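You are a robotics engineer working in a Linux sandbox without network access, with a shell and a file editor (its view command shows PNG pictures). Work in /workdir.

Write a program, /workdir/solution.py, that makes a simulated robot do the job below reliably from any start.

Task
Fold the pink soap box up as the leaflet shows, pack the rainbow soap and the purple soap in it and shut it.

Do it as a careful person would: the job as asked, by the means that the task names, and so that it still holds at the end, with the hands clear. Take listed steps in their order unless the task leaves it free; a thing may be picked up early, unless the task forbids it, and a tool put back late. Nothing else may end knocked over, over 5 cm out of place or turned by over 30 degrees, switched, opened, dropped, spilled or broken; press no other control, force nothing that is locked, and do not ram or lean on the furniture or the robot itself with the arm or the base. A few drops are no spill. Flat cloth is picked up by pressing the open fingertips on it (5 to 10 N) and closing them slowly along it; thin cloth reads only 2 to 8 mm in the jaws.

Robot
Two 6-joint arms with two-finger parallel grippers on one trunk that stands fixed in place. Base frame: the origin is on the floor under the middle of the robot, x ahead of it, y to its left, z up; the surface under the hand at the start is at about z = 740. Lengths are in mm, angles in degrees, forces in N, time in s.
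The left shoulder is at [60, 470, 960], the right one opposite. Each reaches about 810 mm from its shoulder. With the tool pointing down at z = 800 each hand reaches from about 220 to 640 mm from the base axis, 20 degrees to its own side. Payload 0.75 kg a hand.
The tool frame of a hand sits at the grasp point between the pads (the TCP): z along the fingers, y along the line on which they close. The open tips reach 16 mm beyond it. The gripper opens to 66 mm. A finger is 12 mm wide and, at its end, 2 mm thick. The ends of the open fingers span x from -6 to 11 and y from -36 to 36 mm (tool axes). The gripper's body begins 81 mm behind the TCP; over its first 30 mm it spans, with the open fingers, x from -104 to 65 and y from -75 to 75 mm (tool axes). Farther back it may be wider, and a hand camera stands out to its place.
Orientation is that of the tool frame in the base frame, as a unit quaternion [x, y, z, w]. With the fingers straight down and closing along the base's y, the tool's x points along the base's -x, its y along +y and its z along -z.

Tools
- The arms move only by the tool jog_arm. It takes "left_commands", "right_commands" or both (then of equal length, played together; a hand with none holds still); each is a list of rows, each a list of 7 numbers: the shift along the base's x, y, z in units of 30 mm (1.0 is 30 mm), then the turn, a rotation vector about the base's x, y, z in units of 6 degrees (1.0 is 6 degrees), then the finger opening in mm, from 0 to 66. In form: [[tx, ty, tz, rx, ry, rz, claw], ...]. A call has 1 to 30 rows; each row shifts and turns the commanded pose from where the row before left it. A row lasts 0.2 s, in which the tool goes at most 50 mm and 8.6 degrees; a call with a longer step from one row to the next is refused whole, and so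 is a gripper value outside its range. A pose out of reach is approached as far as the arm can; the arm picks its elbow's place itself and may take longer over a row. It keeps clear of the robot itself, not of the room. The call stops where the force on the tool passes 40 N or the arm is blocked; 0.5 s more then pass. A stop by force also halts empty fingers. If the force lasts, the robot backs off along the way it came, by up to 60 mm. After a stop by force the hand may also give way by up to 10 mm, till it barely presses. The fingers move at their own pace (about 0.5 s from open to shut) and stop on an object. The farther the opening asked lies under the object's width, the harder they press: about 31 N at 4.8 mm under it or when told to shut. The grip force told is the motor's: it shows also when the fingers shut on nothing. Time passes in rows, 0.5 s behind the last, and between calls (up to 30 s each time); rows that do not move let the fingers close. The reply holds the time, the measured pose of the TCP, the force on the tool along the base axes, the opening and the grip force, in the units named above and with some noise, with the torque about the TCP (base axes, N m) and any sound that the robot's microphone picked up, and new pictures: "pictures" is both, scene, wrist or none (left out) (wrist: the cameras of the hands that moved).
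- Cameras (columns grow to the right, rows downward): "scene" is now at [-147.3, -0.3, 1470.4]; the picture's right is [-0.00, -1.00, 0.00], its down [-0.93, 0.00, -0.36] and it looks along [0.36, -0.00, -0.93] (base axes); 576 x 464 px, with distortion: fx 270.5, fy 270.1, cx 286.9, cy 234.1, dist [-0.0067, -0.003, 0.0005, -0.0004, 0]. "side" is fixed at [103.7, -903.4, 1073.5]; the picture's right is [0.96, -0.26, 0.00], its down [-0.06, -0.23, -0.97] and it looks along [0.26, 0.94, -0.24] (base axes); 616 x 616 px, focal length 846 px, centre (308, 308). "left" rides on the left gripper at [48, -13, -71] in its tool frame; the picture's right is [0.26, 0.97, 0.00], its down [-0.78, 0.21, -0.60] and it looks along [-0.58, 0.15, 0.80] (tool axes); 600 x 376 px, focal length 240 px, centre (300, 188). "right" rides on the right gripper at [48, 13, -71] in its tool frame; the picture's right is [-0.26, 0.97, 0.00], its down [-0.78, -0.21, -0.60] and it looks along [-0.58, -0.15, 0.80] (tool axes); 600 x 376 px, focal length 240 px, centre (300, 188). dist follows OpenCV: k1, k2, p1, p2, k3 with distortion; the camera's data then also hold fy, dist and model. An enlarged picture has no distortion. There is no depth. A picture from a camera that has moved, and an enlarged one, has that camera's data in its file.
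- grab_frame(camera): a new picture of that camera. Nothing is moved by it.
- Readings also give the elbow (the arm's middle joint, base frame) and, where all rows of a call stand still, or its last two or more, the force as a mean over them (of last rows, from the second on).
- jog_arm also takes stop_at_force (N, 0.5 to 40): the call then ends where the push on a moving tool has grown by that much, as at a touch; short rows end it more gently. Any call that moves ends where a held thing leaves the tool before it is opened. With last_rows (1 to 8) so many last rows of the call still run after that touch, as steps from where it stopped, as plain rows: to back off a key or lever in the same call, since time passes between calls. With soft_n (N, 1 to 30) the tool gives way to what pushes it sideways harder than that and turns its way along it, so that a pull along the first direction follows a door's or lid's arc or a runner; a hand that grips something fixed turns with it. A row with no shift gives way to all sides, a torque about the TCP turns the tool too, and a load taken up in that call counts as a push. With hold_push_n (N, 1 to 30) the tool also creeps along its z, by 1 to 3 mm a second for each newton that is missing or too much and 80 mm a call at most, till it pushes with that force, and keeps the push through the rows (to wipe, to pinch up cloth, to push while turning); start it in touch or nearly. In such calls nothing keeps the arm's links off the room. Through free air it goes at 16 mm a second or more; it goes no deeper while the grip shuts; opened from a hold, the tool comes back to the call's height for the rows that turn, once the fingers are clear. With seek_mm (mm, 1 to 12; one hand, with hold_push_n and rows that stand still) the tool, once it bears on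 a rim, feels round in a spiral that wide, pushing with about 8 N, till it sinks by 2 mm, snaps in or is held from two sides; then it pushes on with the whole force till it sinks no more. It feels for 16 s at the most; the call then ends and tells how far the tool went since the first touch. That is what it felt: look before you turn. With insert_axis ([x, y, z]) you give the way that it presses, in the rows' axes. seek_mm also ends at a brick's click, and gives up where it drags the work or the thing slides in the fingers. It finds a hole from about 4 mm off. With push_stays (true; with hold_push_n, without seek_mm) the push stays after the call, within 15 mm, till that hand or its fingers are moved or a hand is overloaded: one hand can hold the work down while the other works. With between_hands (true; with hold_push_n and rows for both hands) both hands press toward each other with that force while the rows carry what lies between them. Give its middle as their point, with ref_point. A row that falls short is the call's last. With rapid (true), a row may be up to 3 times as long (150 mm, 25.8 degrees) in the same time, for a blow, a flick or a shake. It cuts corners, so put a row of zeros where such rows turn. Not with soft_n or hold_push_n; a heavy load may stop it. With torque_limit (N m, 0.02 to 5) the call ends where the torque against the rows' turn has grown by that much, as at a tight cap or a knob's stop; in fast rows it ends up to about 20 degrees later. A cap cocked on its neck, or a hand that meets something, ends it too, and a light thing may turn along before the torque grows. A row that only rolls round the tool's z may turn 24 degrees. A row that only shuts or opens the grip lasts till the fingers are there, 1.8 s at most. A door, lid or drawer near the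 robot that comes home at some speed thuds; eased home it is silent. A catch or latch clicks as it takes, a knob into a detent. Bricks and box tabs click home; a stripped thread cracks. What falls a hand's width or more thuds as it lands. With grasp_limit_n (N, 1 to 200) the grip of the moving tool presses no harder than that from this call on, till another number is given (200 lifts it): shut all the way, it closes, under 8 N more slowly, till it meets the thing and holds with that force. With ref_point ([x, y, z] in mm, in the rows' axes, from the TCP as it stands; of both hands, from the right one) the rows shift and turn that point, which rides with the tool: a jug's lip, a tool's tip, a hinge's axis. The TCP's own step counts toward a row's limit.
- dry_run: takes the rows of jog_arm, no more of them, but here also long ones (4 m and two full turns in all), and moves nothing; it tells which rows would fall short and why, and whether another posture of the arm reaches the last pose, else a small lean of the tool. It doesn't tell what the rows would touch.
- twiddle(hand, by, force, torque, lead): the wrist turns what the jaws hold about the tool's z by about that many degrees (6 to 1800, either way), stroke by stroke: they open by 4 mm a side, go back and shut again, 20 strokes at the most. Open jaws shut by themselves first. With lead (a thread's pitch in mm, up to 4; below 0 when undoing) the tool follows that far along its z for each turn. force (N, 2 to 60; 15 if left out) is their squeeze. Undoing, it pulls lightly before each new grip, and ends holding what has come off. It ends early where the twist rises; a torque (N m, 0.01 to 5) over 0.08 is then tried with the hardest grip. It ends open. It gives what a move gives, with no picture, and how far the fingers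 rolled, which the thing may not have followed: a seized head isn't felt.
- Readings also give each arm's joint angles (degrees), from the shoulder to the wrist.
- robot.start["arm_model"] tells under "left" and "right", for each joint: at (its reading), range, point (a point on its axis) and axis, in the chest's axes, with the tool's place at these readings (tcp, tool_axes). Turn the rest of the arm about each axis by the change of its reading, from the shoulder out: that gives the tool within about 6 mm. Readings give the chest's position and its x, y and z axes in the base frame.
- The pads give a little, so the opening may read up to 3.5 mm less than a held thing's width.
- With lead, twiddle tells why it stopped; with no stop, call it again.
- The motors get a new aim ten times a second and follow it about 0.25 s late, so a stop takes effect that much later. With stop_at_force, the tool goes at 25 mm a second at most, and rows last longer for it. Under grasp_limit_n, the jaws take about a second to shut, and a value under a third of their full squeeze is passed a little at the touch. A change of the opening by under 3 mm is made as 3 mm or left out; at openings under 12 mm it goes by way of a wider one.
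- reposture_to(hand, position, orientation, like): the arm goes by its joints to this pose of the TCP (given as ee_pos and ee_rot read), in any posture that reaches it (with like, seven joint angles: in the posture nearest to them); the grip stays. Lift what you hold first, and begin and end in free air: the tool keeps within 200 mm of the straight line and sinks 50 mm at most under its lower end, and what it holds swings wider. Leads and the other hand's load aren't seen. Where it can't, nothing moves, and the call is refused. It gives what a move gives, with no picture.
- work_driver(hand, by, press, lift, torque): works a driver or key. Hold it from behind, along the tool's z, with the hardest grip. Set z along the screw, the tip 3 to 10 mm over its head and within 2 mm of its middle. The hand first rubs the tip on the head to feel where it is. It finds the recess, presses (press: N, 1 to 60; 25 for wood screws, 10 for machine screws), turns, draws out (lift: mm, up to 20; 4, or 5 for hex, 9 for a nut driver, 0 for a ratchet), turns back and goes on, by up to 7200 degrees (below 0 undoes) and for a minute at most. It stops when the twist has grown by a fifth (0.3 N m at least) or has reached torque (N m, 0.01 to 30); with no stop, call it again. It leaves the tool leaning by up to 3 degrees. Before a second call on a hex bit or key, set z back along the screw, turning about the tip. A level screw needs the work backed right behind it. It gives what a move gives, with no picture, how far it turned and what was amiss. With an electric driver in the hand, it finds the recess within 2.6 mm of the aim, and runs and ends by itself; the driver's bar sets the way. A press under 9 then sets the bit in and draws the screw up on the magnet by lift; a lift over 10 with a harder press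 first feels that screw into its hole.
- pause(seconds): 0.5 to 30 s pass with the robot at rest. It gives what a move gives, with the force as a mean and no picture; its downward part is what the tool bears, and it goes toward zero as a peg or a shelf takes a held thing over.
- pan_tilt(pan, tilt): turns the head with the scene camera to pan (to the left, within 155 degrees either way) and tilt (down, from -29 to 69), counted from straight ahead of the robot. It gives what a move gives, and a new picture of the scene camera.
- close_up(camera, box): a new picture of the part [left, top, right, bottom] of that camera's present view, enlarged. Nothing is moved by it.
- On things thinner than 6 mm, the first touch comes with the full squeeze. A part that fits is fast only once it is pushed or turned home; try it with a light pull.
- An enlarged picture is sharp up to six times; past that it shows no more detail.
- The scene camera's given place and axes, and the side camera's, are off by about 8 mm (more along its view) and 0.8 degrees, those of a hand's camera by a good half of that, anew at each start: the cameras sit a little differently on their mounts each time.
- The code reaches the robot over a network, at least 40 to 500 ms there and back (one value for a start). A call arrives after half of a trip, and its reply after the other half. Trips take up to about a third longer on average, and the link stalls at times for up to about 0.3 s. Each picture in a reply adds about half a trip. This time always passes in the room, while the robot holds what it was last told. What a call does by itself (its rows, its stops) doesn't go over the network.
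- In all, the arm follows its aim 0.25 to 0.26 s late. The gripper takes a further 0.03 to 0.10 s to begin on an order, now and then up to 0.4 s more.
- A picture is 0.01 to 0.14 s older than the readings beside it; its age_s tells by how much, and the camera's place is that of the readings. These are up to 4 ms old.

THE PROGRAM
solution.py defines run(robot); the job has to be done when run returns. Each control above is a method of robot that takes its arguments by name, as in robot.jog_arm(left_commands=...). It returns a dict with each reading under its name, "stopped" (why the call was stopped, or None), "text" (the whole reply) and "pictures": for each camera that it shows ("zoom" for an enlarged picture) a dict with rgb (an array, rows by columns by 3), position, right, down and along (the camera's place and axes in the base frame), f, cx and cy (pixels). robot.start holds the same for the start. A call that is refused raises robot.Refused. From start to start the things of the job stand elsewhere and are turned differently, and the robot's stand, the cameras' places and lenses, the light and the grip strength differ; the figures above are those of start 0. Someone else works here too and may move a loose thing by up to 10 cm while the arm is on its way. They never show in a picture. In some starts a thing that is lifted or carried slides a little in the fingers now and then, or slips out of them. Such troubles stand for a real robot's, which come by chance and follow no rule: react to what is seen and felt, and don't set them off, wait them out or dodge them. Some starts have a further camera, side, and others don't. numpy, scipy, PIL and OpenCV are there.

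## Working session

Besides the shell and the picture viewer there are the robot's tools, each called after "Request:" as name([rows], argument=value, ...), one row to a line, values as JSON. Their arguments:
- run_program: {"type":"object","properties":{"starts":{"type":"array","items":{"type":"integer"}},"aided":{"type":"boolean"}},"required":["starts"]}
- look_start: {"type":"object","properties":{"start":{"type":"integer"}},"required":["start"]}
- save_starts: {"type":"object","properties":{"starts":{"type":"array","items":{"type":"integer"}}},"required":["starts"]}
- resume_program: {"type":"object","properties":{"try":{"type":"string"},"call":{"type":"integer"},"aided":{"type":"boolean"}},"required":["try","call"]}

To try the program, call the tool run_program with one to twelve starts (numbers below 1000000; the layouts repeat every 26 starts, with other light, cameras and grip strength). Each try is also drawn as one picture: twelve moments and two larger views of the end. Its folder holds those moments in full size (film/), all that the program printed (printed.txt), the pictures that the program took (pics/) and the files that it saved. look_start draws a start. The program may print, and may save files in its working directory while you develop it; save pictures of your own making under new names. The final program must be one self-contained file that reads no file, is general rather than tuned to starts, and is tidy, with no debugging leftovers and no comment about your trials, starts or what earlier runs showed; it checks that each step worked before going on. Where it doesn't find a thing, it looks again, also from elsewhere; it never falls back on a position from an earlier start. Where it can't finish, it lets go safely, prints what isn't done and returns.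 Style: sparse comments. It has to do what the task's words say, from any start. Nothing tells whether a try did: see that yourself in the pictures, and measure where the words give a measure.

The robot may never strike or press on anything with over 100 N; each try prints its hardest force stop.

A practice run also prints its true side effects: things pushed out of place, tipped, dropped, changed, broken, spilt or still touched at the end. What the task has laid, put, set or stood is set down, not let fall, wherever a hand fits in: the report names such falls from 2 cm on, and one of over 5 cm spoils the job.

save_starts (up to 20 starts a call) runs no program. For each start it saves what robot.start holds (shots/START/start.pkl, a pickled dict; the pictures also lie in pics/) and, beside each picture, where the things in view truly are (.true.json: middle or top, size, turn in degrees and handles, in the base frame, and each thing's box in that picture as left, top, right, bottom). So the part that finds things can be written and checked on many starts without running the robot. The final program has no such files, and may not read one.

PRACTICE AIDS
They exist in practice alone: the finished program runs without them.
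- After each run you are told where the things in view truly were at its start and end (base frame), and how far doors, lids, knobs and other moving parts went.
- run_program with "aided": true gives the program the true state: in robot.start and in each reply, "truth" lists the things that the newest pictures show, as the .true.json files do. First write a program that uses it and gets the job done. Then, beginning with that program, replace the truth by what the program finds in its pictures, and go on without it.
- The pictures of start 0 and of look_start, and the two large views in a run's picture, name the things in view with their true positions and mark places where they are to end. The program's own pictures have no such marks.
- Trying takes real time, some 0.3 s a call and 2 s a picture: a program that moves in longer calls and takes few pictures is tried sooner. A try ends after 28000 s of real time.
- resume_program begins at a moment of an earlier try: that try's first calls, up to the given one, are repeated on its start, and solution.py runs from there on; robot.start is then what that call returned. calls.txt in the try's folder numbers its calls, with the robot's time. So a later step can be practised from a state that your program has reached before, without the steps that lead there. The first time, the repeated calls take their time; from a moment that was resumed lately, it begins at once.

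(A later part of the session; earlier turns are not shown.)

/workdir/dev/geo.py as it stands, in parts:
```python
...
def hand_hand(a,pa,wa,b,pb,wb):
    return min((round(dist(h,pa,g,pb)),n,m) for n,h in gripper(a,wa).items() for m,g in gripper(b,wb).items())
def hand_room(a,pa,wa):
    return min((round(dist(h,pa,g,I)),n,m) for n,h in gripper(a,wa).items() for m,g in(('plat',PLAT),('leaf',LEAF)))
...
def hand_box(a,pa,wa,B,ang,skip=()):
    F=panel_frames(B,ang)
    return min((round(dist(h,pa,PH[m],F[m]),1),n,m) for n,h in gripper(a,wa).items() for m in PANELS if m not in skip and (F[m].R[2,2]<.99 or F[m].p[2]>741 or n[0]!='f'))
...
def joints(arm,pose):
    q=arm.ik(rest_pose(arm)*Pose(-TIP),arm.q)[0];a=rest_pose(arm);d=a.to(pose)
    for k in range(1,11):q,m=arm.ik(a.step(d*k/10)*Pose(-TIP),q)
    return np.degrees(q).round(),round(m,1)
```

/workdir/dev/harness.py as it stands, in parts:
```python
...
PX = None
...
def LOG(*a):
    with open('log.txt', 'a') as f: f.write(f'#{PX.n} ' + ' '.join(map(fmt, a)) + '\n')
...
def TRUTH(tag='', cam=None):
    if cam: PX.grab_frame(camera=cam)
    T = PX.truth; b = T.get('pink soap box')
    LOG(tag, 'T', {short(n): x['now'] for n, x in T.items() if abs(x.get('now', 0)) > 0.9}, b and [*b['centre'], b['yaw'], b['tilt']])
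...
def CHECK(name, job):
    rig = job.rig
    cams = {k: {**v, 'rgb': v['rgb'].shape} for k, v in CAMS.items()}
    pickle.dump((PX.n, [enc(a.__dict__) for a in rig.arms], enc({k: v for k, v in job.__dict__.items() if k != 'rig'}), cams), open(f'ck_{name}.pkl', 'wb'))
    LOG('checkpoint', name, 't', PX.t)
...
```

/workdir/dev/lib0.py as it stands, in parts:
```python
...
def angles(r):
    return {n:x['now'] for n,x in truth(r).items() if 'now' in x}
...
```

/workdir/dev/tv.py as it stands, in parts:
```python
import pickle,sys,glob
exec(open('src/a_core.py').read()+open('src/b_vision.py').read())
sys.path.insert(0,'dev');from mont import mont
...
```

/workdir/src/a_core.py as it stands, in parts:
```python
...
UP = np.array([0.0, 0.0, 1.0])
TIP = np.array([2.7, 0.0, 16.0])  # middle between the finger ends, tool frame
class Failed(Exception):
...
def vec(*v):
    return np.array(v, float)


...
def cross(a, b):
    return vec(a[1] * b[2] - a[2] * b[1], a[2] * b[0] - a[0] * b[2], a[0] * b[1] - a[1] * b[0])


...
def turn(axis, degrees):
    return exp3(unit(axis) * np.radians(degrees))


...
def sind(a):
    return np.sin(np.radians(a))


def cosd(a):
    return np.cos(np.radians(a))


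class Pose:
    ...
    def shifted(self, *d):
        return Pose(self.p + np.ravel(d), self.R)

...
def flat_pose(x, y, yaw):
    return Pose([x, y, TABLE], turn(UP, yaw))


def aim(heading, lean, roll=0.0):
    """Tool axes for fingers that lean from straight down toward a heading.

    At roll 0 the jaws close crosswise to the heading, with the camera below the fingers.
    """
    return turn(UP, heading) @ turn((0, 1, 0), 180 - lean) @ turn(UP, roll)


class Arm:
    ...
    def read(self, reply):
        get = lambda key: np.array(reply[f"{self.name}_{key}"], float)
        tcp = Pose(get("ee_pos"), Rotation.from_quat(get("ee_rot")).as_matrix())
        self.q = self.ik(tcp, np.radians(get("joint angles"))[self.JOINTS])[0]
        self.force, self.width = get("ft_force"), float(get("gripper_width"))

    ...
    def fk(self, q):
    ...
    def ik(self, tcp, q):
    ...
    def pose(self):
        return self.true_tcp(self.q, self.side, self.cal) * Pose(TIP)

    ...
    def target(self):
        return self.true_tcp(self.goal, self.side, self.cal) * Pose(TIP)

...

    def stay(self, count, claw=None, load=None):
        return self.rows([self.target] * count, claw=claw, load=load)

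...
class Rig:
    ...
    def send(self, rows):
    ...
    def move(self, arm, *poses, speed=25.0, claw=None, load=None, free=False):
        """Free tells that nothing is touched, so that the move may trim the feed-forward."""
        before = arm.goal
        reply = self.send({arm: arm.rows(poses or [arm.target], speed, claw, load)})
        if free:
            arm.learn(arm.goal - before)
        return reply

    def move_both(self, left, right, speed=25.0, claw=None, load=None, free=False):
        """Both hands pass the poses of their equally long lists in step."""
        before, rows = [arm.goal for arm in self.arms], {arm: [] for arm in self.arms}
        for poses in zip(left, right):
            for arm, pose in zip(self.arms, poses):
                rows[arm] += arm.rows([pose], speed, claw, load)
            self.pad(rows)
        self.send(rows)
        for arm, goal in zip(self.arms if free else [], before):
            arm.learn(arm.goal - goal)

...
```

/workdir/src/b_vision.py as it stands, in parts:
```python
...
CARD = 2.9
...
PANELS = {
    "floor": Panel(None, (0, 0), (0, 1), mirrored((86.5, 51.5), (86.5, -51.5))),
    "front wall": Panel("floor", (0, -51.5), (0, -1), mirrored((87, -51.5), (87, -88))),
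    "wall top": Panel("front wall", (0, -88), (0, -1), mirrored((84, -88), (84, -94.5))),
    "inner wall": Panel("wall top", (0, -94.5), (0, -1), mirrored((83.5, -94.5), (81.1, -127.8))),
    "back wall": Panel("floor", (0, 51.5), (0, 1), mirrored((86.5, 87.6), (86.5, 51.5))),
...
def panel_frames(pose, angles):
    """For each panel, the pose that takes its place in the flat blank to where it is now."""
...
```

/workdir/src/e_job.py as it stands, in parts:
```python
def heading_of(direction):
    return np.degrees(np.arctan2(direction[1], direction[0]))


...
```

```bash
cd /workdir && cat src/e_job.py dev/harness.py dev/build.py dev/x7.py dev/last.sh dev/mont.py
```

```text
def heading_of(direction):
    return np.degrees(np.arctan2(direction[1], direction[0]))


def inside(points, polygon):
    contour = np.asarray(polygon, np.float32)[:, :2].copy()
    return np.array([cv2.pointPolygonTest(contour, (float(x), float(y)), True) for x, y in np.asarray(points)[:, :2]])


class Crease:
    """Where to put one finger's end to fold a panel up from a flat one. Places are (outward, up) from the crease."""

    def __init__(self, box, name, along, lean, roll, opening, length=None):
        panel = PANELS[name]
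        self.out, self.lean, self.opening = box.R @ panel.out, lean, opening
        self.origin = box((panel.crease + along * np.abs(panel.axis)) * (1, 1, 0))
        self.length = length or panel.length
        self.R = aim(heading_of(-self.out), lean, roll)
        self.finger = vec(0, np.sign(self.R[:, 1] @ self.out) * opening / 2, 0)

    def vector(self, u, z):
        return u * self.out + z * UP

    def pose(self, u, z):
        return placed(self.origin + self.vector(u, z), self.R, self.finger)

    def place(self, arm):
        d = arm.pose(self.finger) - self.origin
        return vec(d @ self.out, d[2])

    def touching(self, angle, z):
        """How far out the finger's end is, at height z, when the finger bears on the panel's outside."""
        half, s, c = CARD / 2, sind(angle), cosd(angle)
        on_edge = self.length * c + half * s - (half + self.length * s - half * c - z) * np.tan(np.radians(self.lean + 4.5))
        return max(on_edge, ((z - half) * c + half) / s)


class Job:
    def __init__(self, rig):
        self.rig, self.left, self.right = rig, rig.left, rig.right
        self.angles = {}

    def relocate(self, arm):
        flat = [name for name, frame in panel_frames(Pose((0, 0, 0)), self.angles).items() if frame.R[2, 2] > 0.999]
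        samples = edge_samples(OUTLINE)
        samples = samples[np.max([inside(samples[:, 0], PANELS[name].corners) for name in flat], 0) > -1]
        pose, count, _ = fit_edges(look(self.rig, arm), self.box, samples, vec(15, 15, 1.5, 0.4, 0.4, 5))
        self.box = flat_pose(*pose.p[:2], pose.yaw)
        LOG("box", arm.name, self.box.p, self.box.yaw, count)  #DEV

    def drag(self, poses):
        """Both hands press on the flat blank, far apart, and slide it through the poses."""
        rig, middle = self.rig, poses[len(poses) // 2]
        spots = np.array([(x, y, CARD) for x in range(-110, 111, 5) for y in range(-115, 200, 5)])
        spots = spots[inside(spots, OUTLINE) > 12]
        offset = middle(spots) - middle((0, 30, 0))
        paths = []
        for arm in rig.arms:
            spot = spots[np.argmax(np.minimum(arm.sign * offset[:, 1], 115) - 2 * np.abs(offset[:, 0]))]
            R = aim(-90 * arm.sign, 22)
            paths.append([Pose(pose(spot) + (0, 0, 2), R) for pose in [self.box, *poses]])
        lifted = lambda index, z: [[path[index].shifted(0, 0, z)] for path in paths]
        rig.move_both(*lifted(0, 25), speed=35, claw=0, free=True)
        rig.move_both(*lifted(0, 0), speed=6)
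        rig.move_both(*lifted(0, 0), load=-8 * UP)
        rig.move_both(*[path[1:] for path in paths], speed=10)
        rig.move_both(*lifted(-1, 60), speed=15, load=np.zeros(3))
        self.box = poses[-1]

    def other(self, arm):
        return self.right if arm is self.left else self.left

    def hold(self, arm, point, R, force=26):
        pose = Pose(self.box(point) + 5 * abs(R[2, 0]) * UP, R)
        self.rig.move(arm, pose.shifted(0, 0, 70), pose.shifted(0, 0, 15), speed=35, claw=0, free=True)
        self.rig.send({arm: arm.rows([pose], 4) + arm.stay(4, load=-force * UP)})

    def let_go(self, arm, rise=70):
        pose = arm.target
        self.rig.send({arm: arm.stay(3, load=np.zeros(3)) + arm.rows([pose.shifted(0, 0, 8), pose.shifted(0, 0, rise)], 20)})

    def pry(self, arm, crease, push, top):
        """Lifts a flat panel by friction on its cut edge, far enough for the crease to take a set."""
        rig, holder, length, low = self.rig, self.other(arm), crease.length, 2 * sind(crease.lean)
        down, edge = holder.load, crease.pose(length, low)
        rig.move(arm, crease.pose(length + 5, 9), speed=12, claw=crease.opening, free=True)
        rig.move(arm, crease.pose(length + 3.5, low), speed=3, load=-5 * UP)
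        rows = arm.rows([edge], 2, load=crease.vector(-5, -5)) + arm.stay(2, load=crease.vector(-push, -5))
        rig.send({arm: rows, holder: holder.stay(len(rows), load=down + crease.vector(0.5 * push, 0))})
        LOG("in", crease.place(arm), arm.force)  #DEV
        rows = []
        for a in np.arange(5, top + 1, 5):
            force = crease.vector(-push * cosd(a) - 3 * sind(a), 3 * cosd(a) - push * sind(a))
            rows += arm.rows([crease.pose(length * cosd(a), low + length * sind(a))], load=force)
        rig.send({arm: rows})
        LOG("up", crease.place(arm), arm.force); TRUTH("pry", arm.name)  #DEV
        rows = arm.stay(2, load=np.zeros(3)) + arm.rows([crease.pose(length + 10, length * sind(top))], 8)
        rig.send({arm: rows, holder: holder.stay(2, load=down)})

    def overfold(self, arm, crease, angle, force, seconds):
        """Gets under a panel that stands a little open, and folds it far over for a while."""
        rig, length, radius = self.rig, crease.length, 0.67 * crease.length
        rig.move(arm, crease.pose(length + 6, 8), crease.pose(length + 4, 0), speed=6, load=-2 * UP)
        rows = []
        for a in np.r_[12:90:7, 90:angle:8, angle]:
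            z = np.clip(length * sind(a) - 5 - 0.1 * a, 0, radius) if a < 90 else CARD / 2 * (1 - cosd(a)) + radius * sind(a)
            load = crease.vector(-force * sind(max(a, 90)), force * cosd(max(a, 90)))
            rows += arm.rows([crease.pose(crease.touching(a, z), z)], 6, load=load)
        rig.send({arm: rows})
        LOG("over", crease.place(arm), (crease.touching(a, z), z), arm.force); TRUTH("over", arm.name)  #DEV
        rig.robot.pause(seconds=seconds)
        TRUTH("held", arm.name)  #DEV
        rig.move(arm, crease.pose(-0.3 * length, length), crease.pose(0, length + 25), speed=10, load=np.zeros(3))

    def fold_ear(self, arm, s, t, gap=12, seconds=2.0):
        """The inner finger sweeps the ear round, then the jaws pinch it toward the side."""
        rig, opening = self.rig, 42
        out, along = self.box.R @ vec(s, 0, 0), self.box.R @ vec(0, t, 0)
        R = aim(heading_of(-out), 8, 90 * s)
        inner = vec(0, -np.sign(R[:, 1] @ out) * opening / 2, 0)
        at = lambda u, v, z=20: placed(self.box((86.5 * s, 48.2 * t, z)) + u * out + v * along, R, inner)
        rig.move(arm, at(22, 26, 55), at(22, 26, 30), speed=20, claw=opening, free=True)
        rows = arm.rows([at(20, 26), at(8, 27), at(-6, 28), at(-18, 24), at(-26, 14), at(-28, 0), at(-27, -14), at(-22, -24)], 6)
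        rig.send({arm: rows})
        TRUTH("swept", arm.name)  #DEV
        middle = Pose(self.box((86.5 * s, (48.2 - 26) * t, 20)) - (gap / 2 - 3) * out, R)
        rig.move(arm, middle, speed=4, claw=gap)
        rig.robot.pause(seconds=seconds)
        LOG(arm.width); TRUTH("pinched", arm.name)  #DEV
        rig.move(arm, middle.shifted(-6 * out), middle.shifted(-6 * out + 35 * UP), speed=10, claw=30)


import pickle, base64, traceback
np.set_printoptions(precision=1, suppress=True, linewidth=200)
_LOG = []
class Proxy:
    def __init__(s, robot, n):
        s._r, s.n, s.start, s.Refused, s.truth, s.t = robot, n, robot.start, robot.Refused, {}, 0
        s.note(robot.start)
    def note(s, r):
        t = r.get('truth'); t = t['things'] if isinstance(t, dict) else t
        s.t = r.get('t', s.t)
        if t and r.get('pictures'): s.truth = {x['name'].replace('pink soap box ', ''): x for x in t}
    def __getattr__(s, name):
        def call(**k):
            s.n += 1
            r = getattr(s._r, name)(**k); s.note(r); s.last = r
            return r
        return call
PX = None
def fmt(a):
    if isinstance(a, (float, np.floating)): return f'{a:.1f}'
    if isinstance(a, (list, tuple)): return '[' + ' '.join(map(fmt, a)) + ']'
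    if isinstance(a, dict): return '{' + ' '.join(f'{k}:{fmt(v)}' for k, v in a.items()) + '}'
    return str(a)
def LOG(*a):
    with open('log.txt', 'a') as f: f.write(f'#{PX.n} ' + ' '.join(map(fmt, a)) + '\n')
def short(n): return ''.join(w[0] for w in n.split()).upper() if n not in ('lid',) else 'LID'
def TRUTH(tag='', cam=None):
    if cam: PX.grab_frame(camera=cam)
    T = PX.truth; b = T.get('pink soap box')
    LOG(tag, 'T', {short(n): x['now'] for n, x in T.items() if abs(x.get('now', 0)) > 0.9}, b and [*b['centre'], b['yaw'], b['tilt']])
def ZOOM(cam, P, half):
    c = CAMS[cam]; v = View(c); u = v.project(np.array(P, float)); r = v.f * half / v.pose.inv()(P)[2]
    H, W = c['rgb'].shape[:2]; a = H / W; u = np.clip(u, [r, r * a], [W - r, H - r * a])
    return PX.close_up(camera=cam, box=[float(u[0] - r), float(u[1] - r * a), float(u[0] + r), float(u[1] + r * a)])
CAMS = {}
def enc(o):
    if isinstance(o, Pose): return ('Pose', o.p, o.R)
    if isinstance(o, Arm): return ('Arm', o.name)
    if isinstance(o, dict): return {k: enc(v) for k, v in o.items()}
    if isinstance(o, list): return [enc(v) for v in o]
    return o
def dec(o, rig=None):
    if isinstance(o, tuple) and o and isinstance(o[0], str) and o[0] == 'Pose': return Pose(o[1], o[2])
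    if isinstance(o, tuple) and o and isinstance(o[0], str) and o[0] == 'Arm': return getattr(rig, o[1])
    if isinstance(o, dict): return {k: dec(v, rig) for k, v in o.items()}
    if isinstance(o, list): return [dec(v, rig) for v in o]
    return o
def CHECK(name, job):
    rig = job.rig
    cams = {k: {**v, 'rgb': v['rgb'].shape} for k, v in CAMS.items()}
    pickle.dump((PX.n, [enc(a.__dict__) for a in rig.arms], enc({k: v for k, v in job.__dict__.items() if k != 'rig'}), cams), open(f'ck_{name}.pkl', 'wb'))
    LOG('checkpoint', name, 't', PX.t)
def run(robot):
    global PX
    if RESUME:
        n, arms, state, cams = pickle.loads(base64.b64decode(RESUME))
        PX = Proxy(robot, n); rig = Rig.__new__(Rig); rig.robot = PX
        rig.left, rig.right = rig.arms = [Arm.__new__(Arm), Arm.__new__(Arm)]
        for a, d in zip(rig.arms, arms): a.__dict__.update(dec(d))
        CAMS.update({k: {**v, 'rgb': np.zeros(v['rgb'], np.uint8)} for k, v in cams.items()})
        job = Job(rig); job.__dict__.update(dec(state, rig))
    else:
        PX = Proxy(robot, 0); job = Job(Rig(PX)); CAMS.update({k: v for k, v in robot.start['pictures'].items() if k in ('side', 'scene')})
    try:
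        experiment(job)
    except Exception:
        LOG(traceback.format_exc()[-900:]); print('EXC')
def ang(n, cam='left'):
    if cam: PX.grab_frame(camera=cam)
    return PX.truth.get(n, {}).get('now', -99)
def TIPZOOM(arm, finger, half=45):
    mount = Pose([48, -13 * arm.sign, -71], np.array([[.26 * arm.sign, .97, 0], [-.78, .21 * arm.sign, -.6], [-.58, .15 * arm.sign, .8]]).T)
    l = mount.inv()(TIP + finger); u = vec(300, 188) + 240 * l[:2] / l[2]
    return PX.close_up(camera=arm.name, box=[float(u[0] - half), float(u[1] - half * .63), float(u[0] + half), float(u[1] + half * .63)])
import sys,glob,base64,pickle,os
src=''.join(open(f).read() for f in sorted(glob.glob('/workdir/src/*.py')))
if 'class Job' not in src: src+='\n\nclass Job:\n    def __init__(s,rig): s.rig=rig\n'
ck=open(sys.argv[2],'rb').read() if len(sys.argv)>2 else b''
open('/workdir/solution.py','w').write(src+open('/workdir/dev/harness.py').read()+open(sys.argv[1]).read()+f'\nRESUME={base64.b64encode(ck)!r}\n')
compile(open('/workdir/solution.py').read(),'s','exec')
if ck: print('resume call',pickle.loads(ck)[0])
def experiment(job):
    rig=job.rig;L,R=rig.arms
    job.drag([flat_pose(356,66,-88),flat_pose(356,66,-97)]);job.relocate(L)
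    for arm,s,lean in((L,-1,42),(R,1,35)):
        h=job.other(arm);job.hold(h,(-s*18,0,CARD),aim(-90*h.sign,lean))
        C=lambda:Crease(job.box,f'{arm.name} side',0,12,90*s,40)
        rig.move(arm,C().pose(50,60),claw=66,free=True,speed=35);job.relocate(arm);TRUTH('held')
        job.pry(arm,C(),17,35);TRUTH('rest',arm.name)
        job.overfold(arm,C(),137,4,7);TRUTH('rest',arm.name)
        assert ang(f'{arm.name} side',None)>60
        CHECK(arm.name+'side',job)
        for t in(-1,1):
            job.fold_ear(arm,s,t);TRUTH('rest',arm.name)
        rig.move(arm,arm.target.shifted(0,40*arm.sign,40));job.let_go(h)
        rig.move(h,h.target.shifted(0,120*h.sign,20))
        CHECK(arm.name+'ears',job)
    PX.grab_frame(camera='side')
d=$(ls -d /workdir/runs/* | tail -1); echo $d; cat $d/log.txt
import sys,cv2,numpy as np
def mont(files,cols,scale=1.0,labels=None):
    ims=[cv2.imread(f) if isinstance(f,str) else f for f in files]
    ims=[cv2.resize(i,None,fx=scale,fy=scale,interpolation=cv2.INTER_AREA if scale<1 else cv2.INTER_CUBIC) for i in ims]
    h=max(i.shape[0] for i in ims);w=max(i.shape[1] for i in ims)
    rows=(len(ims)+cols-1)//cols
    o=np.zeros((rows*h,cols*w,3),np.uint8)
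    for k,i in enumerate(ims):
        r,c=divmod(k,cols); o[r*h:r*h+i.shape[0],c*w:c*w+i.shape[1]]=i
        l=labels[k] if labels else (files[k].split('/')[-1][:-4] if isinstance(files[k],str) else str(k))
        cv2.putText(o,l,(c*w+3,r*h+14),0,0.45,(0,255,255),1)
    return o
if __name__=='__main__':
    cv2.imwrite(sys.argv[1],mont(sys.argv[4:],int(sys.argv[2]),float(sys.argv[3])))
```

```bash
cd /workdir && cat dev/geo.py; sh dev/last.sh; ls runs/021_start9 runs/021_start9/pics runs/021_start9/film; cat shots/9/pics/000_scene.true.json | head -c 3500
```

```text
import glob,pickle
exec(''.join(open(f).read() for f in sorted(glob.glob('/workdir/src/*.py'))))
from scipy.spatial import ConvexHull
import itertools
np.set_printoptions(precision=1,suppress=True,linewidth=200)
class Hull:
    def __init__(s,V):
        V=np.array(V,float);h=ConvexHull(V);s.E=h.equations;P=[]
        for a,b in {tuple(sorted(e)) for t in h.simplices for e in itertools.combinations(t,2)}:
            P.append(np.linspace(V[a],V[b],int(np.linalg.norm(V[a]-V[b])/4)+2))
        s.P=np.concatenate(P)
def box(x,y,h):return [(a,b,-c) for a in x for b in y for c in h]
_c={}
def gripper(name,w):
    k=(name,round(w))
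    if k not in _c:
        g={};cy=-13 if name=='left' else 13
        for s in(1,-1):
            g[f'f{s}']=Hull(box((-5,5),(s*w/2,s*(w/2+2)),(0,))+box((-30,28),(s*(w/2+4.5),s*(w/2+27)),(57,))+box((-24,24),(s*(w/2+4.5),s*(w/2+27)),(85,)))
        g['rail']=Hull(box((-22,22),(-77,77),(85,105))+box((-42,28),(-77,77),(107,115)))
        g['cam']=Hull(box((30,62),(cy-13,cy+13),(84,112)))
        g['brk']=Hull(box((-113,),(-25,25),(103,))+box((-126,),(-25,25),(127,))+box((-76,-40),(-25,25),(152,))+box((-40,),(-25,25),(125,)))
        g['wrist']=Hull(box((-48,30),(-28,28),(115,235)))
        _c[k]=g
    return _c[k]
def dist(h1,p1,h2,p2):
    t=p2.inv()*p1
    a=(t(h1.P)@h2.E[:,:3].T+h2.E[:,3]).max(1).min();b=(t.inv()(h2.P)@h1.E[:,:3].T+h1.E[:,3]).max(1).min()
    return min(a,b)
PH={n:Hull([(x,y,z) for x,y in p.corners for z in(0,CARD)]) for n,p in PANELS.items()}
PLAT=Hull([(x,y,z) for x in(0,170) for y in(-300,500) for z in(700,830)])
LEAF=Hull([(540,-200,740),(540,400,740),(540+130,-200,990),(540+130,400,990),(750,-200,740),(750,400,740)])
I=Pose((0,0,0))
def hand_hand(a,pa,wa,b,pb,wb):
    return min((round(dist(h,pa,g,pb)),n,m) for n,h in gripper(a,wa).items() for m,g in gripper(b,wb).items())
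def hand_room(a,pa,wa):
    return min((round(dist(h,pa,g,I)),n,m) for n,h in gripper(a,wa).items() for m,g in(('plat',PLAT),('leaf',LEAF)))
def hand_table(a,pa,wa):
    return min((round(pa(h.P)[:,2].min()-740),n) for n,h in gripper(a,wa).items() if n[0]!='f')
def hand_box(a,pa,wa,B,ang,skip=()):
    F=panel_frames(B,ang)
    return min((round(dist(h,pa,PH[m],F[m]),1),n,m) for n,h in gripper(a,wa).items() for m in PANELS if m not in skip and (F[m].R[2,2]<.99 or F[m].p[2]>741 or n[0]!='f'))
class FakeRobot:
    def __init__(s,n=9):s.start=pickle.load(open(f'/workdir/shots/{n}/start.pkl','rb'))
RIG=Rig(FakeRobot());L,R=RIG.arms
def joints(arm,pose):
    q=arm.ik(rest_pose(arm)*Pose(-TIP),arm.q)[0];a=rest_pose(arm);d=a.to(pose)
    for k in range(1,11):q,m=arm.ik(a.step(d*k/10)*Pose(-TIP),q)
    return np.degrees(q).round(),round(m,1)
/workdir/runs/021_start9
#60 box left [358.6  65.1 740. ] -92.2 147
#64 box left [359.2  66.5 740. ] -92.2 124
#64 held T {} [357.0 68.0 741.0 -92.0 0]
#67 in [34.1 -1.3] [-6.5 22.9  5.8]
#68 up [26.4 21.4] [-3.1 17.7  4.1]
#69 pry T {LS:41.8} [357.0 68.0 741.0 -92.0 0]
#71 rest T {LS:18.8} [357.0 68.0 741.0 -92.0 0]
#73 over [-16.6  18.6] [-16.7 19.1] [-5.2  8.2  5.2]
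#74 over T {LS:134.3} [357.0 68.0 741.0 -92.0 0]
#76 held T {LS:136.8 LBE:-5.5 LFE:-5.5} [357.0 68.0 741.0 -92.0 0]
#78 rest T {LS:80.4 LFE:-1.0} [357.0 68.0 741.0 -92.0 0]
#78 checkpoint leftside t 126.4
#80 Traceback (most recent call last):
  File "solution.py", line 762, in run
    experiment(job)
    ~~~~~~~~~~^^^^^
  File "solution.py", line 784, in experiment
    job.fold_ear(arm,s,t);TRUTH('rest',arm.name)
    ~~~~~~~~~~~~^^^^^^^^^
  File "solution.py", line 689, in fold_ear
    rig.send({arm: rows})
    ~~~~~~~~^^^^^^^^^^^^^
  File "solution.py", line 276, in send
    raise Failed(f"a move was stopped: {reply['stopped']}")
<run_path>.Failed: a move was stopped: stopped in row 23 (left hand): the force on the tool passed its limit at 40 N (the readings are from after the stop); the commanded pose is now the measured one

runs/021_start9:
calls.txt
ck_leftside.pkl
film
film.png
log.txt
pics
printed.txt
solution.py

runs/021_start9/film:
00_85s.png
01_91s.png
02_91s.png
03_97s.png
04_103s.png
05_109s.png
06_109s.png
07_117s.png
08_124s.png
09_134s.png
10_134s.png
11_134s.png

runs/021_start9/pics:
071_left.json
071_left.png
078_left.json
078_left.png
083_left.json
083_left.png
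089_left.json
089_left.png
092_left.json
092_left.png
096_left.json
096_left.png
099_left.json
099_left.png
101_left.json
101_left.png
{"time_s": 0.0, "things": [{"name": "pink soap box", "centre": [322.0, 53.0, 741.0], "size": [173.0, 103.0, 3.0], "yaw": -87.0, "tilt": 0, "foot_top_z": [740.0, 743.0], "box": [183, 187, 250, 233]}, {"name": "rainbow soap", "centre": [406.0, -261.0, 758.0], "size": [64.0, 50.0, 24.0], "yaw": -165.0, "tilt": 0, "foot_top_z": [746.0, 770.0], "box": [300, 148, 325, 173]}, {"name": "pink soap box inside", "top": [323.0, 53.0, 743.0], "size": [146.0, 66.0], "yaw": -87.0}, {"name": "purple soap", "centre": [424.0, -355.0, 758.0], "size": [64.0, 50.0, 24.0], "yaw": -172.0, "tilt": 0, "foot_top_z": [746.0, 770.0], "box": [328, 138, 352, 162]}, {"name": "soap board", "centre": [415.0, -308.0, 743.0], "size": [120.0, 200.0, 6.0], "yaw": -169.0, "tilt": 0, "foot_top_z": [740.0, 746.0], "box": [289, 134, 363, 185]}, {"name": "pink soap box right front ear", "centre": [256.0, -54.0, 741.0], "handles": [[240.0, -51.0, 741.0]], "moves": "turns", "axis": [-0.04, 1.0, 0.0], "pivot": [278.0, -54.0, 741.0], "now": 0.0, "shut_open": [90.0, 0.0], "box": [251, 212, 264, 230]}, {"name": "pink soap box front wall", "centre": [252.0, 50.0, 741.0], "moves": "turns", "axis": [-0.04, 1.0, 0.0], "pivot": [270.0, 51.0, 741.0], "now": -0.0, "shut_open": [90.0, 0.0], "box": [189, 217, 254, 246]}, {"name": "pink soap box right side", "centre": [326.0, -52.0, 741.0], "moves": "turns", "axis": [-1.0, -0.04, 0.0], "pivot": [326.0, -33.0, 741.0], "now": 0.0, "shut_open": [90.0, 0.0], "box": [241, 185, 263, 216]}, {"name": "pink soap box wall top", "centre": [231.0, 49.0, 741.0], "moves": "turns", "axis": [-0.04, 1.0, 0.0], "pivot": [234.0, 49.0, 741.0], "now": -0.0, "shut_open":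 [90.0, 0.0], "box": [193, 228, 254, 247]}, {"name": "pink soap box inner wall", "centre": [210.0, 48.0, 741.0], "handles": [[200.0, 48.0, 741.0]], "moves": "turns", "axis": [-0.04, 1.0, 0.0], "pivot": [227.0, 49.0, 741.0], "now": -0.0, "shut_open": [90.0, 0.0], "box": [196, 230, 254, 247]}, {"name": "pink soap box right back ear", "centre": [395.0, -48.0, 741.0], "handles": [[410.0, -43.0, 741.0]], "moves": "turns", "axis": [0.04, -1.0, 0.0], "pivot": [374.0, -50.0, 741.0], "now": 0.0, "shut_open": [90.0, 0.0], "box": [239, 175, 253, 188]}, {"name": "pink soap box back wall", "centre": [391.0, 56.0, 741.0], "moves": "turns", "axis": [0.04, -1.0, 0.0], "pivot": [373.0, 55.0, 741.0], "now": -0.0, "shut_open": [90.0, 0.0], "box": [180, 178, 241, 203]}, {"name": "pink soap box left front ear", "centre": [247.0, 154.0, 741.0], "handles": [[231.0, 146.0, 741.0]], "moves": "turns", "axis": [-0.04, 1.0, 0.0], "pivot": [269.0, 156.0, 741.0], "now": 0.0, "shut_open": [90.0, 0.0], "box": [176, 233, 190, 249]}, {"name": "pink soap box left side", "centre": [317.0, 158.0, 741.0], "moves": "turns", "axis": [1.0, 0.04, 0.0], "pivot": [318.0, 139.0, 741.0], "now": 0.0, "shut_open": [90.0, 0.0], "box": [170, 204, 189, 237]}, {"name": "pink soap box right lid wing", "centre": [462.0, -36.0, 741.0], "handles": [[470.0, -43.0, 741.0]], "moves": "turns", "axis": [-1.0, -0.04, 0.0], "pivot": [460.0, -23.0, 741.0], "now": 0.0, "shut_open": [90.0, 0.0], "box": [230, 157, 243, 177]}, {"name": "pink soap box lid", "centre": [456.0, 59.0, 741.0], "moves": "turns", "axis": [0.04, -1.0, 0.0], "pivot": [409.0, 57.0, 741.0], "now": -0.0, "shut_open": [90.0, 0.0], "box": [177, 155, 237, 193]}]}
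```

View /workdir/start0/pics/000_side.png

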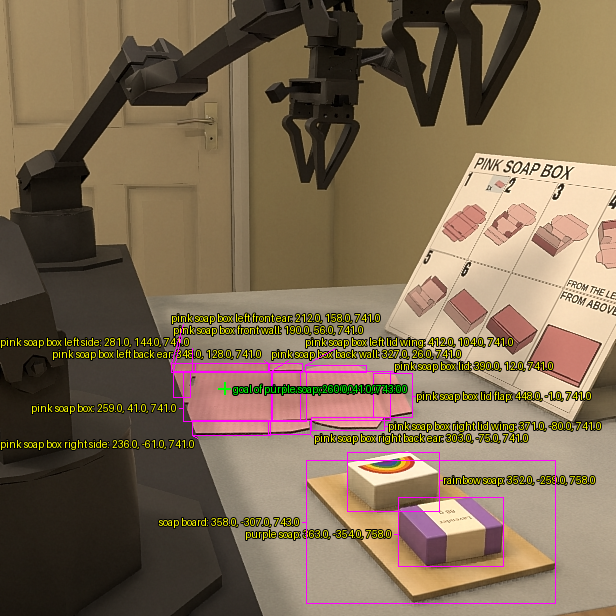

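```bash
cd /workdir && cat > /tmp/t1.py <<'E'
exec(open('/workdir/dev/geo.py').read())
print(np.degrees(L.limits).T, np.degrees(R.limits).T)
B=flat_pose(357,68,-92)
for arm,s in((L,-1),(R,1)):
  h=R if arm is L else L
  hp=Pose(B((-s*18,0,CARD))+3*UP,aim(-90*h.sign,42 if h is R else 35))
  for t in(-1,1):
    for flip in(0,180):
        out=[]
        for a in(0,50,100,150):
            d=B.R@vec(-s*sind(a),t*cosd(a),0)
            p=Pose(B((86.5*s,48.2*t,22))+28*d,aim(heading_of(d)+180+flip,0))
            q,m=joints(arm,p)
            out.append((int(q[5]),int(m),hand_hand(arm.name,p,3,h.name,hp,0)[0],hand_room(arm.name,p,3)[0]))
        print(arm.name,t,flip,out)
E
python3 /tmp/t1.py
```

```text
[[-175. -104.    2. -175. -105. -175.]
 [ 175.   70.  178.  175.  126.  175.]] [[-175. -104.    2. -175. -105. -175.]
 [ 175.   70.  178.  175.  126.  175.]]
left -1 0 [(52, 0, 19, 49), (103, 0, 13, 38), (151, 0, 18, 58), (175, 80, 16, 49)]
left -1 180 [(-127, 0, 23, 33), (-76, 0, 12, 30), (-29, 0, -17, 59), (18, 0, 10, 72)]
left 1 0 [(-142, 0, 18, 85), (171, 0, 13, 80), (123, 0, 18, 101), (73, 0, 15, 76)]
left 1 180 [(38, 0, 23, 47), (-9, 0, 11, 58), (-57, 0, -17, 101), (-106, 0, 10, 81)]
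right -1 0 [(66, 0, 12, 44), (116, 0, 8, 33), (164, 0, 12, 52), (-148, 0, 11, 45)]
right -1 180 [(-113, 0, 23, 34), (-63, 0, 7, 29), (-16, 0, -15, 53), (32, 0, 0, 69)]
right 1 0 [(-127, 0, 13, 70), (175, 33, 9, 63), (136, 0, 13, 84), (87, 0, 11, 77)]
right 1 180 [(52, 0, 22, 53), (4, 0, 8, 59), (-43, 0, -17, 83), (-92, 0, 0, 78)]
```

```bash
cd /workdir && python3 - <<'E'
s=open('src/e_job.py').read()
i=s.index('    def fold_ear')
s=s[:i]+'''    def on_panel(self, name, grip, **angles):
        """The hand's pose for a grip that is given in the flat blank, with some creases at other angles."""
        return panel_frames(self.box, {**self.angles, **{k.replace("_", " "): v for k, v in angles.items()}})[name] * grip

    def fold_ear(self, arm, hand, end, top=146, seconds=7):
        """Takes the ear by its faces and turns it about its crease, which also keeps the side upright."""
        rig, name, side = self.rig, f"{hand} {end} ear", f"{hand} side"
        up, out = PANELS[side].out, PANELS[name].out
        grip = Pose(PANELS[name].crease + 33 * out + 2.5 * up, np.c_[-out, cross(up, out), -up])
        at = lambda angle, rise=0: self.on_panel(name, grip.shifted(rise * up), **{name: angle, side: 77})
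        rig.move(arm, at(0, 45), at(0, 25), speed=25, claw=26, free=True)
        rig.send({arm: arm.rows([at(0)], 6) + arm.stay(4, claw=0)})
        LOG("grip", arm.width, arm.force); TRUTH("gripped", arm.name)  #DEV
        rig.move(arm, *[at(angle) for angle in np.linspace(0, top, 12)[1:]], speed=9)
        LOG("turned", arm.width, arm.force); TRUTH("turned", arm.name)  #DEV
        rig.robot.pause(seconds=seconds)
        rows = arm.rows([at(angle) for angle in np.linspace(top, 90, 5)[1:]], 9) + arm.stay(2, claw=20)
        rig.send({arm: rows + arm.rows([at(90, 45)], 12)})
'''
open('src/e_job.py','w').write(s)
E
cat > /tmp/t1.py <<'E'
exec(open('/workdir/dev/geo.py').read())
B=flat_pose(357,68,-92)
for arm,s in((L,-1),(R,1)):
  h=R if arm is L else L
  hp=Pose(B((-s*18,0,CARD))+3*UP,aim(-90*h.sign,42 if h is R else 35))
  for end in('front','back'):
        out=[]
        name=f'{arm.name} {end} ear';side=f'{arm.name} side'
        up, o = PANELS[side].out, PANELS[name].out
        grip = Pose(PANELS[name].crease + 33 * o + 2.5 * up, np.c_[-o, cross(up, o), -up])
        for a in(0,40,80,110,130,146):
            A={name:a,side:77};p=panel_frames(B,A)[name]*grip
            q,m=joints(arm,p)
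            out.append((int(q[5]),int(m),hand_hand(arm.name,p,3,h.name,hp,0)[0],hand_room(arm.name,p,3)[0],float(hand_box(arm.name,p,3,B,A,[name])[0])))
        print(name,np.linalg.det(p.R).round(),out)
E
python3 /tmp/t1.py
cat > dev/x8.py <<'E'
def experiment(job):
    rig=job.rig;L,R=rig.arms
    job.angles['left side']=80
    for end in('front','back'):
        job.fold_ear(L,'left',end);TRUTH('rest','left')
    PX.grab_frame(camera='side')
    CHECK('leftears',job)
E
python3 dev/build.py dev/x8.py runs/021_start9/ck_leftside.pkl
```

```text
left front ear 1.0 [(-149, 0, 38, 22, 15.8), (-105, 0, 21, 36, 12.7), (-65, 0, 16, 49, 14.0), (-37, 0, -15, 58, 11.2), (-18, 0, -3, 66, 5.9), (-4, 0, 13, 76, 1.6)]
left back ear 1.0 [(22, 0, 35, 39, 15.8), (-14, 0, 21, 50, 12.7), (-52, 0, 17, 89, 14.0), (-81, 0, -14, 93, 11.2), (-101, 0, -2, 94, 5.9), (-118, 0, 13, 82, 1.6)]
right front ear 1.0 [(-122, 0, 29, 25, 15.8), (-81, 0, 12, 30, 12.7), (-42, 0, 14, 47, 14.0), (-14, 0, -14, 53, 11.2), (4, 0, -12, 63, 5.9), (19, 0, 3, 71, 1.6)]
right back ear 1.0 [(43, 0, 26, 48, 15.8), (6, 0, 13, 50, 12.7), (-31, 0, 13, 89, 14.0), (-60, 0, -16, 84, 11.2), (-80, 0, -12, 91, 5.9), (-96, 0, 2, 78, 1.6)]
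resume call 78
```

```bash
cd /workdir && cat > /tmp/t1.py <<'E'
exec(open('/workdir/dev/geo.py').read())
B=flat_pose(357,68,-92)
for arm,s in((L,-1),):
 h=R if arm is L else L
 for hx,lean,tilt,sig in((18,42,0,77),(18,42,15,77),(18,42,25,77),(18,35,15,77),(18,35,25,77),(45,42,0,77),(60,42,0,77),(45,35,15,77)):
  hp=Pose(B((-s*hx,0,CARD))+3*UP,aim(-90*h.sign,lean))
  for end in('front',):
        out=[]
        name=f'{arm.name} {end} ear';side=f'{arm.name} side'
        up, o = PANELS[side].out, PANELS[name].out
        z=-up*cosd(tilt)+o*sind(tilt);y=cross(up,o)
        grip = Pose(PANELS[name].crease + 33 * o + 2.5 * up, np.c_[cross(y,z), y, z])
        for a in(0,40,80,95,110,130,146):
            A={name:a,side:sig};p=panel_frames(B,A)[name]*grip
            q,m=joints(arm,p)
            out.append((int(q[5]),int(m),hand_hand(arm.name,p,3,h.name,hp,0),hand_room(arm.name,p,3)[0],float(hand_box(arm.name,p,3,B,A,[name])[0])))
        print(hx,lean,tilt,min(o[2] for o in out),min(o[3] for o in out),out[-1][4],[o[0] for o in out],max(o[1] for o in out))
E
python3 /tmp/t1.py
```

```text
18 42 0 (-15, 'brk', 'brk') 22 1.6 [-149, -105, -65, -50, -37, -18, -4] 0
18 42 15 (14, 'brk', 'brk') 43 -0.8 [-161, -134, -105, -92, -77, -49, -16] 0
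18 42 25 (30, 'brk', 'brk') 44 -2.7 [-164, -146, -131, -127, -124, -125, -140] 0
18 35 15 (-4, 'brk', 'brk') 43 -0.8 [-161, -134, -105, -92, -77, -49, -16] 0
18 35 25 (16, 'brk', 'brk') 44 -2.7 [-164, -146, -131, -127, -124, -125, -140] 0
45 42 0 (2, 'brk', 'brk') 22 1.6 [-149, -105, -65, -50, -37, -18, -4] 0
60 42 0 (13, 'brk', 'brk') 22 1.6 [-149, -105, -65, -50, -37, -18, -4] 0
45 35 15 (20, 'brk', 'brk') 43 -0.8 [-161, -134, -105, -92, -77, -49, -16] 0
```

```bash
cd /workdir && python3 - <<'E'
s=open('src/e_job.py').read()
s=s.replace("np.c_[-out, cross(up, out), -up])","turn(cross(out, up), 15) @ np.c_[-out, cross(up, out), -up])")
open('src/e_job.py','w').write(s)
E
python3 - <<'E'
exec(open('/workdir/dev/geo.py').read())
name='left front ear';up, out = PANELS['left side'].out, PANELS[name].out
print(turn(cross(out, up), 15) @ np.c_[-out, cross(up, out), -up], -up*cosd(15)+out*sind(15))
E
python3 dev/build.py dev/x8.py runs/021_start9/ck_leftside.pkl
```

```text
[[ 0.3  0.   1. ]
 [ 1.   0.  -0.3]
 [ 0.   1.   0. ]] [ 1.  -0.3  0. ]
resume call 78
```

Request:
resume_program(try="021_start9", call=78, aided=true)

```text
start 9: the program ran to its end; ended at 127 s after 0 calls; force stops 0; side effects: soap box is still touched; picture: runs/022_start9/film.png
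truly, at the start (base frame, mm): pink soap box middle [322.0, 53.0, 741.0], turned -87.0 degrees; rainbow soap middle [406.0, -261.0, 758.0], turned -165.0 degrees; pink soap box inside top [323.0, 53.0, 743.0], turned -87.0 degrees; purple soap middle [424.0, -355.0, 758.0], turned -172.0 degrees; soap board middle [415.0, -308.0, 743.0], turned -169.0 degrees; pink soap box right front ear middle [256.0, -54.0, 741.0], turned to 0.0 degrees (shut 90.0, open 0.0); pink soap box front wall middle [252.0, 50.0, 741.0], turned to -0.0 degrees (shut 90.0, open 0.0); pink soap box right side middle [326.0, -52.0, 741.0], turned to 0.0 degrees (shut 90.0, open 0.0); pink soap box wall top middle [231.0, 49.0, 741.0], turned to -0.0 degrees (shut 90.0, open 0.0); pink soap box inner wall middle [210.0, 48.0, 741.0], turned to -0.0 degrees (shut 90.0, open 0.0); pink soap box right back ear middle [395.0, -48.0, 741.0], turned to 0.0 degrees (shut 90.0, open 0.0); pink soap box back wall middle [391.0, 56.0, 741.0], turned to -0.0 degrees (shut 90.0, open 0.0); pink soap box left front ear middle [247.0, 154.0, 741.0], turned to 0.0 degrees (shut 90.0, open 0.0); pink soap box left side middle [317.0, 158.0, 741.0], turned to 0.0 degrees (shut 90.0, open 0.0); pink soap box right lid wing middle [462.0, -36.0, 741.0], turned to 0.0 degrees (shut 90.0, open 0.0); pink soap box lid middle [456.0, 59.0, 741.0], turned to -0.0 degrees (shut 90.0, open 0.0)
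truly, at the end (base frame, mm): pink soap box middle [357.0, 68.0, 741.0], turned -92.0 degrees; rainbow soap middle [406.0, -261.0, 758.0], turned -165.0 degrees; pink soap box inside top [359.0, 68.0, 743.0], turned -92.0 degrees; purple soap middle [424.0, -355.0, 758.0], turned -172.0 degrees; pink soap box left side middle [360.0, 157.0, 759.0], turned to 80.4 degrees (shut 90.0, open 0.0); pink soap box front wall middle [288.0, 70.0, 742.0], turned to 0.1 degrees (shut 90.0, open 0.0); pink soap box back wall middle [427.0, 66.0, 741.0], turned to 0.1 degrees (shut 90.0, open 0.0); pink soap box right side middle [354.0, -37.0, 741.0], turned to 0.1 degrees (shut 90.0, open 0.0); pink soap box wall top middle [266.0, 70.0, 742.0], turned to -0.0 degrees (shut 90.0, open 0.0); pink soap box left back ear middle [429.0, 155.0, 759.0], turned to -0.9 degrees (shut 90.0, open 0.0); pink soap box left front ear middle [290.0, 159.0, 759.0], turned to -1.0 degrees (shut 90.0, open 0.0); pink soap box right front ear middle [284.0, -35.0, 742.0], turned to 0.2 degrees (shut 90.0, open 0.0); pink soap box right back ear middle [423.0, -39.0, 742.0], turned to 0.4 degrees (shut 90.0, open 0.0); pink soap box inner wall middle [245.0, 71.0, 742.0], turned to -0.0 degrees (shut 90.0, open 0.0); pink soap box lid middle [492.0, 64.0, 742.0], turned to -0.0 degrees (shut 90.0, open 0.0); pink soap box right lid wing middle [491.0, -31.0, 742.0], turned to 0.1 degrees (shut 90.0, open 0.0)
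truly, parts that move: pink soap box right front ear turns from 90 (shut) to 0 (open) degrees: 0 at the start, 0 to 0.2 on the way, 0.2 at the end; pink soap box front wall turns from 90 (shut) to 0 (open) degrees: -0 at the start, -0 to 0.2 on the way, 0.1 at the end; pink soap box right side turns from 90 (shut) to 0 (open) degrees: 0 at the start, -0.1 to 0.1 on the way, 0.1 at the end; pink soap box wall top turns from 90 (shut) to 0 (open) degrees: -0 at the start, -0 to -0 on the way, -0 at the end; pink soap box inner wall turns from 90 (shut) to 0 (open) degrees: -0 at the start, -0 to -0 on the way, -0 at the end; pink soap box right back ear turns from 90 (shut) to 0 (open) degrees: 0 at the start, 0 to 0.4 on the way, 0.4 at the end; pink soap box back wall turns from 90 (shut) to 0 (open) degrees: -0 at the start, -0 to 0.1 on the way, 0.1 at the end; pink soap box left front ear turns from 90 (shut) to 0 (open) degrees: 0 at the start, -5.5 to 0.2 on the way, -1 at the end
EXC
```

```bash
cd /workdir && sh dev/last.sh
```

```text
/workdir/runs/022_start9
#78 :
  File "solution.py", line 764, in run
    experiment(job)
    ~~~~~~~~~~^^^^^
  File "solution.py", line 778, in experiment
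    job.fold_ear(L,'left',end);TRUTH('rest','left')
    ~~~~~~~~~~~~^^^^^^^^^^^^^^
  File "solution.py", line 690, in fold_ear
    rig.move(arm, at(0, 45), at(0, 25), speed=25, claw=26, free=True)
    ~~~~~~~~^^^^^^^^^^^^^^^^^^^^^^^^^^^^^^^^^^^^^^^^^^^^^^^^^^^^^^^^^
  File "solution.py", line 282, in move
    reply = self.send({arm: arm.rows(poses or [arm.target], speed, claw, load)})
                            ~~~~~~~~^^^^^^^^^^^^^^^^^^^^^^^^^^^^^^^^^^^^^^^^^^
  File "solution.py", line 238, in rows
    rows, path = [], self.trace(poses, speed)
                     ~~~~~~~~~~^^^^^^^^^^^^^^
  File "solution.py", line 222, in trace
    raise Failed(f"the {self.name} hand can't reach {pose.p.round()}")
<run_path>.Failed: the left hand can't reach [282. 171. 806.]
```

```bash
cd /workdir && python3 - <<'E'
s=open('src/a_core.py').read()
s=s.replace('''    def stay(self, count''','''    def solve(self, pose):
        """Joint angles for a pose in the usual posture, or None."""
        heading = np.arctan2(*(pose.p - self.points[0])[1::-1]) * self.axes[0][2]
        for roll in (0, 2, -2):
            q, miss = self.ik(pose * Pose(-TIP), vec(heading, 0.5, 1, 0, 1.2, roll))
            if miss < 1 and q[4] > 0.15 and abs(q[3]) < 2.6:
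                return q
        return None

    def route(self, pose):
        """Poses along a straight line, with the wrist turning the way that its joints allow."""
        end, start = self.solve(pose), self.target.p
        if end is None:
            raise Failed(f"the {self.name} hand can't reach {pose.p.round()}")
        parts = np.linspace(0, 1, int(np.abs(end - self.goal).max() / 0.4) + 2)[1:-1]
        return [Pose(start + k * (pose.p - start), self.fk(self.goal + k * (end - self.goal))[0].R) for k in parts] + [pose]

    def stay(self, count''')
s=s.replace('''    def move_both(''','''    def travel(self, arm, pose, *then, claw=None):
        self.move(arm, *arm.route(pose), *then, speed=35, claw=claw, free=True)

    def move_both(''')
open('src/a_core.py','w').write(s)
s=open('src/e_job.py').read()
s=s.replace("rig.move(arm, at(0, 45), at(0, 25), speed=25, claw=26, free=True)","rig.travel(arm, at(0, 45), at(0, 25), claw=26)")
open('src/e_job.py','w').write(s)
E
cat > /tmp/t1.py <<'E'
exec(open('/workdir/dev/geo.py').read())
import time
print(L.axes[0],L.points[0],np.degrees(L.zero))
B=flat_pose(357,68,-92)
for arm in (L,R):
  for end in('front','back'):
        name=f'{arm.name} {end} ear';side=f'{arm.name} side'
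        up, out = PANELS[side].out, PANELS[name].out
        grip = Pose(PANELS[name].crease + 33 * out + 2.5 * up, turn(cross(out, up), 15) @ np.c_[-out, cross(up, out), -up])
        t=time.time()
        print(name,[np.degrees(arm.solve(panel_frames(B,{name:a,side:77})[name]*grip)).round() for a in(0,75,146)],time.time()-t)
E
python3 /tmp/t1.py; python3 dev/build.py dev/x8.py runs/021_start9/ck_leftside.pkl
```

```text
[ 0.  0. -1.] [ 60.2 470.1 912. ] [ 63.6  38.5  35.1   0.  107.4  63.4]
left front ear [array([  44.,   27.,  114.,   28.,   45., -161.]), array([  43.,   25.,  119.,   52.,   30., -109.]), array([ 47.,  24., 122.,  30.,  12., -16.])] 0.011295795440673828
left back ear [array([ 39.,  33., 103.,   3.,  25.,  36.]), array([ 36.,  34., 102.,  41.,  32., -75.]), array([  35.,   36.,   96.,   32.,   51., -136.])] 0.008745431900024414
right front ear [array([  57.,   41.,   86.,   25.,   52., -138.]), array([ 57.,  38.,  94.,  35.,  31., -74.]), array([60., 37., 95., -3., 24., 32.])] 0.006100177764892578
right back ear [array([51., 46., 76., -7., 39., 60.]), array([ 49.,  46.,  78.,  25.,  35., -42.]), array([  47.,   49.,   71.,   29.,   56., -114.])] 0.005117654800415039
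resume call 78
```

Request:
resume_program(try="021_start9", call=78, aided=true)

```text
start 9: the program ran to its end; ended at 187 s after 20 calls; force stops 0; side effects: soap box is still touched; picture: runs/023_start9/film.png
truly, at the start (base frame, mm): pink soap box middle [322.0, 53.0, 741.0], turned -87.0 degrees; rainbow soap middle [406.0, -261.0, 758.0], turned -165.0 degrees; pink soap box inside top [323.0, 53.0, 743.0], turned -87.0 degrees; purple soap middle [424.0, -355.0, 758.0], turned -172.0 degrees; soap board middle [415.0, -308.0, 743.0], turned -169.0 degrees; pink soap box right front ear middle [256.0, -54.0, 741.0], turned to 0.0 degrees (shut 90.0, open 0.0); pink soap box front wall middle [252.0, 50.0, 741.0], turned to -0.0 degrees (shut 90.0, open 0.0); pink soap box right side middle [326.0, -52.0, 741.0], turned to 0.0 degrees (shut 90.0, open 0.0); pink soap box wall top middle [231.0, 49.0, 741.0], turned to -0.0 degrees (shut 90.0, open 0.0); pink soap box inner wall middle [210.0, 48.0, 741.0], turned to -0.0 degrees (shut 90.0, open 0.0); pink soap box right back ear middle [395.0, -48.0, 741.0], turned to 0.0 degrees (shut 90.0, open 0.0); pink soap box back wall middle [391.0, 56.0, 741.0], turned to -0.0 degrees (shut 90.0, open 0.0); pink soap box left front ear middle [247.0, 154.0, 741.0], turned to 0.0 degrees (shut 90.0, open 0.0); pink soap box left side middle [317.0, 158.0, 741.0], turned to 0.0 degrees (shut 90.0, open 0.0); pink soap box right lid wing middle [462.0, -36.0, 741.0], turned to 0.0 degrees (shut 90.0, open 0.0); pink soap box lid middle [456.0, 59.0, 741.0], turned to -0.0 degrees (shut 90.0, open 0.0)
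truly, at the end (base frame, mm): pink soap box middle [356.0, 68.0, 741.0], turned -91.0 degrees; rainbow soap middle [406.0, -261.0, 758.0], turned -165.0 degrees; pink soap box inside top [358.0, 68.0, 743.0], turned -91.0 degrees; purple soap middle [424.0, -355.0, 758.0], turned -172.0 degrees; pink soap box left back ear middle [407.0, 137.0, 763.0], turned to 86.0 degrees (shut 90.0, open 0.0); pink soap box front wall middle [287.0, 69.0, 742.0], turned to 0.1 degrees (shut 90.0, open 0.0); pink soap box back wall middle [426.0, 67.0, 741.0], turned to 0.2 degrees (shut 90.0, open 0.0); pink soap box right side middle [355.0, -37.0, 742.0], turned to 0.2 degrees (shut 90.0, open 0.0); pink soap box left side middle [358.0, 158.0, 759.0], turned to 77.4 degrees (shut 90.0, open 0.0); pink soap box wall top middle [265.0, 69.0, 742.0], turned to -0.0 degrees (shut 90.0, open 0.0); pink soap box left front ear middle [308.0, 138.0, 764.0], turned to 85.5 degrees (shut 90.0, open 0.0); pink soap box right front ear middle [284.0, -35.0, 742.0], turned to 0.2 degrees (shut 90.0, open 0.0); pink soap box right back ear middle [424.0, -37.0, 742.0], turned to 0.4 degrees (shut 90.0, open 0.0); pink soap box inner wall middle [244.0, 70.0, 742.0], turned to -0.0 degrees (shut 90.0, open 0.0); pink soap box left lid wing middle [494.0, 160.0, 742.0], turned to 0.0 degrees (shut 90.0, open 0.0); pink soap box lid middle [491.0, 66.0, 742.0], turned to -0.1 degrees (shut 90.0, open 0.0)
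truly, parts that move: pink soap box right front ear turns from 90 (shut) to 0 (open) degrees: 0 at the start, 0 to 0.2 on the way, 0.2 at the end; pink soap box front wall turns from 90 (shut) to 0 (open) degrees: -0 at the start, -0 to 0.1 on the way, 0.1 at the end; pink soap box right side turns from 90 (shut) to 0 (open) degrees: 0 at the start, 0 to 0.2 on the way, 0.2 at the end; pink soap box wall top turns from 90 (shut) to 0 (open) degrees: -0 at the start, -0 to -0 on the way, -0 at the end; pink soap box inner wall turns from 90 (shut) to 0 (open) degrees: -0 at the start, -0 to -0 on the way, -0 at the end; pink soap box right back ear turns from 90 (shut) to 0 (open) degrees: 0 at the start, 0 to 0.4 on the way, 0.4 at the end; pink soap box back wall turns from 90 (shut) to 0 (open) degrees: -0 at the start, -0 to 0.2 on the way, 0.2 at the end; pink soap box left front ear turns from 90 (shut) to 0 (open) degrees: 0 at the start, -1 to 145.6 on the way, 85.5 at the end
```

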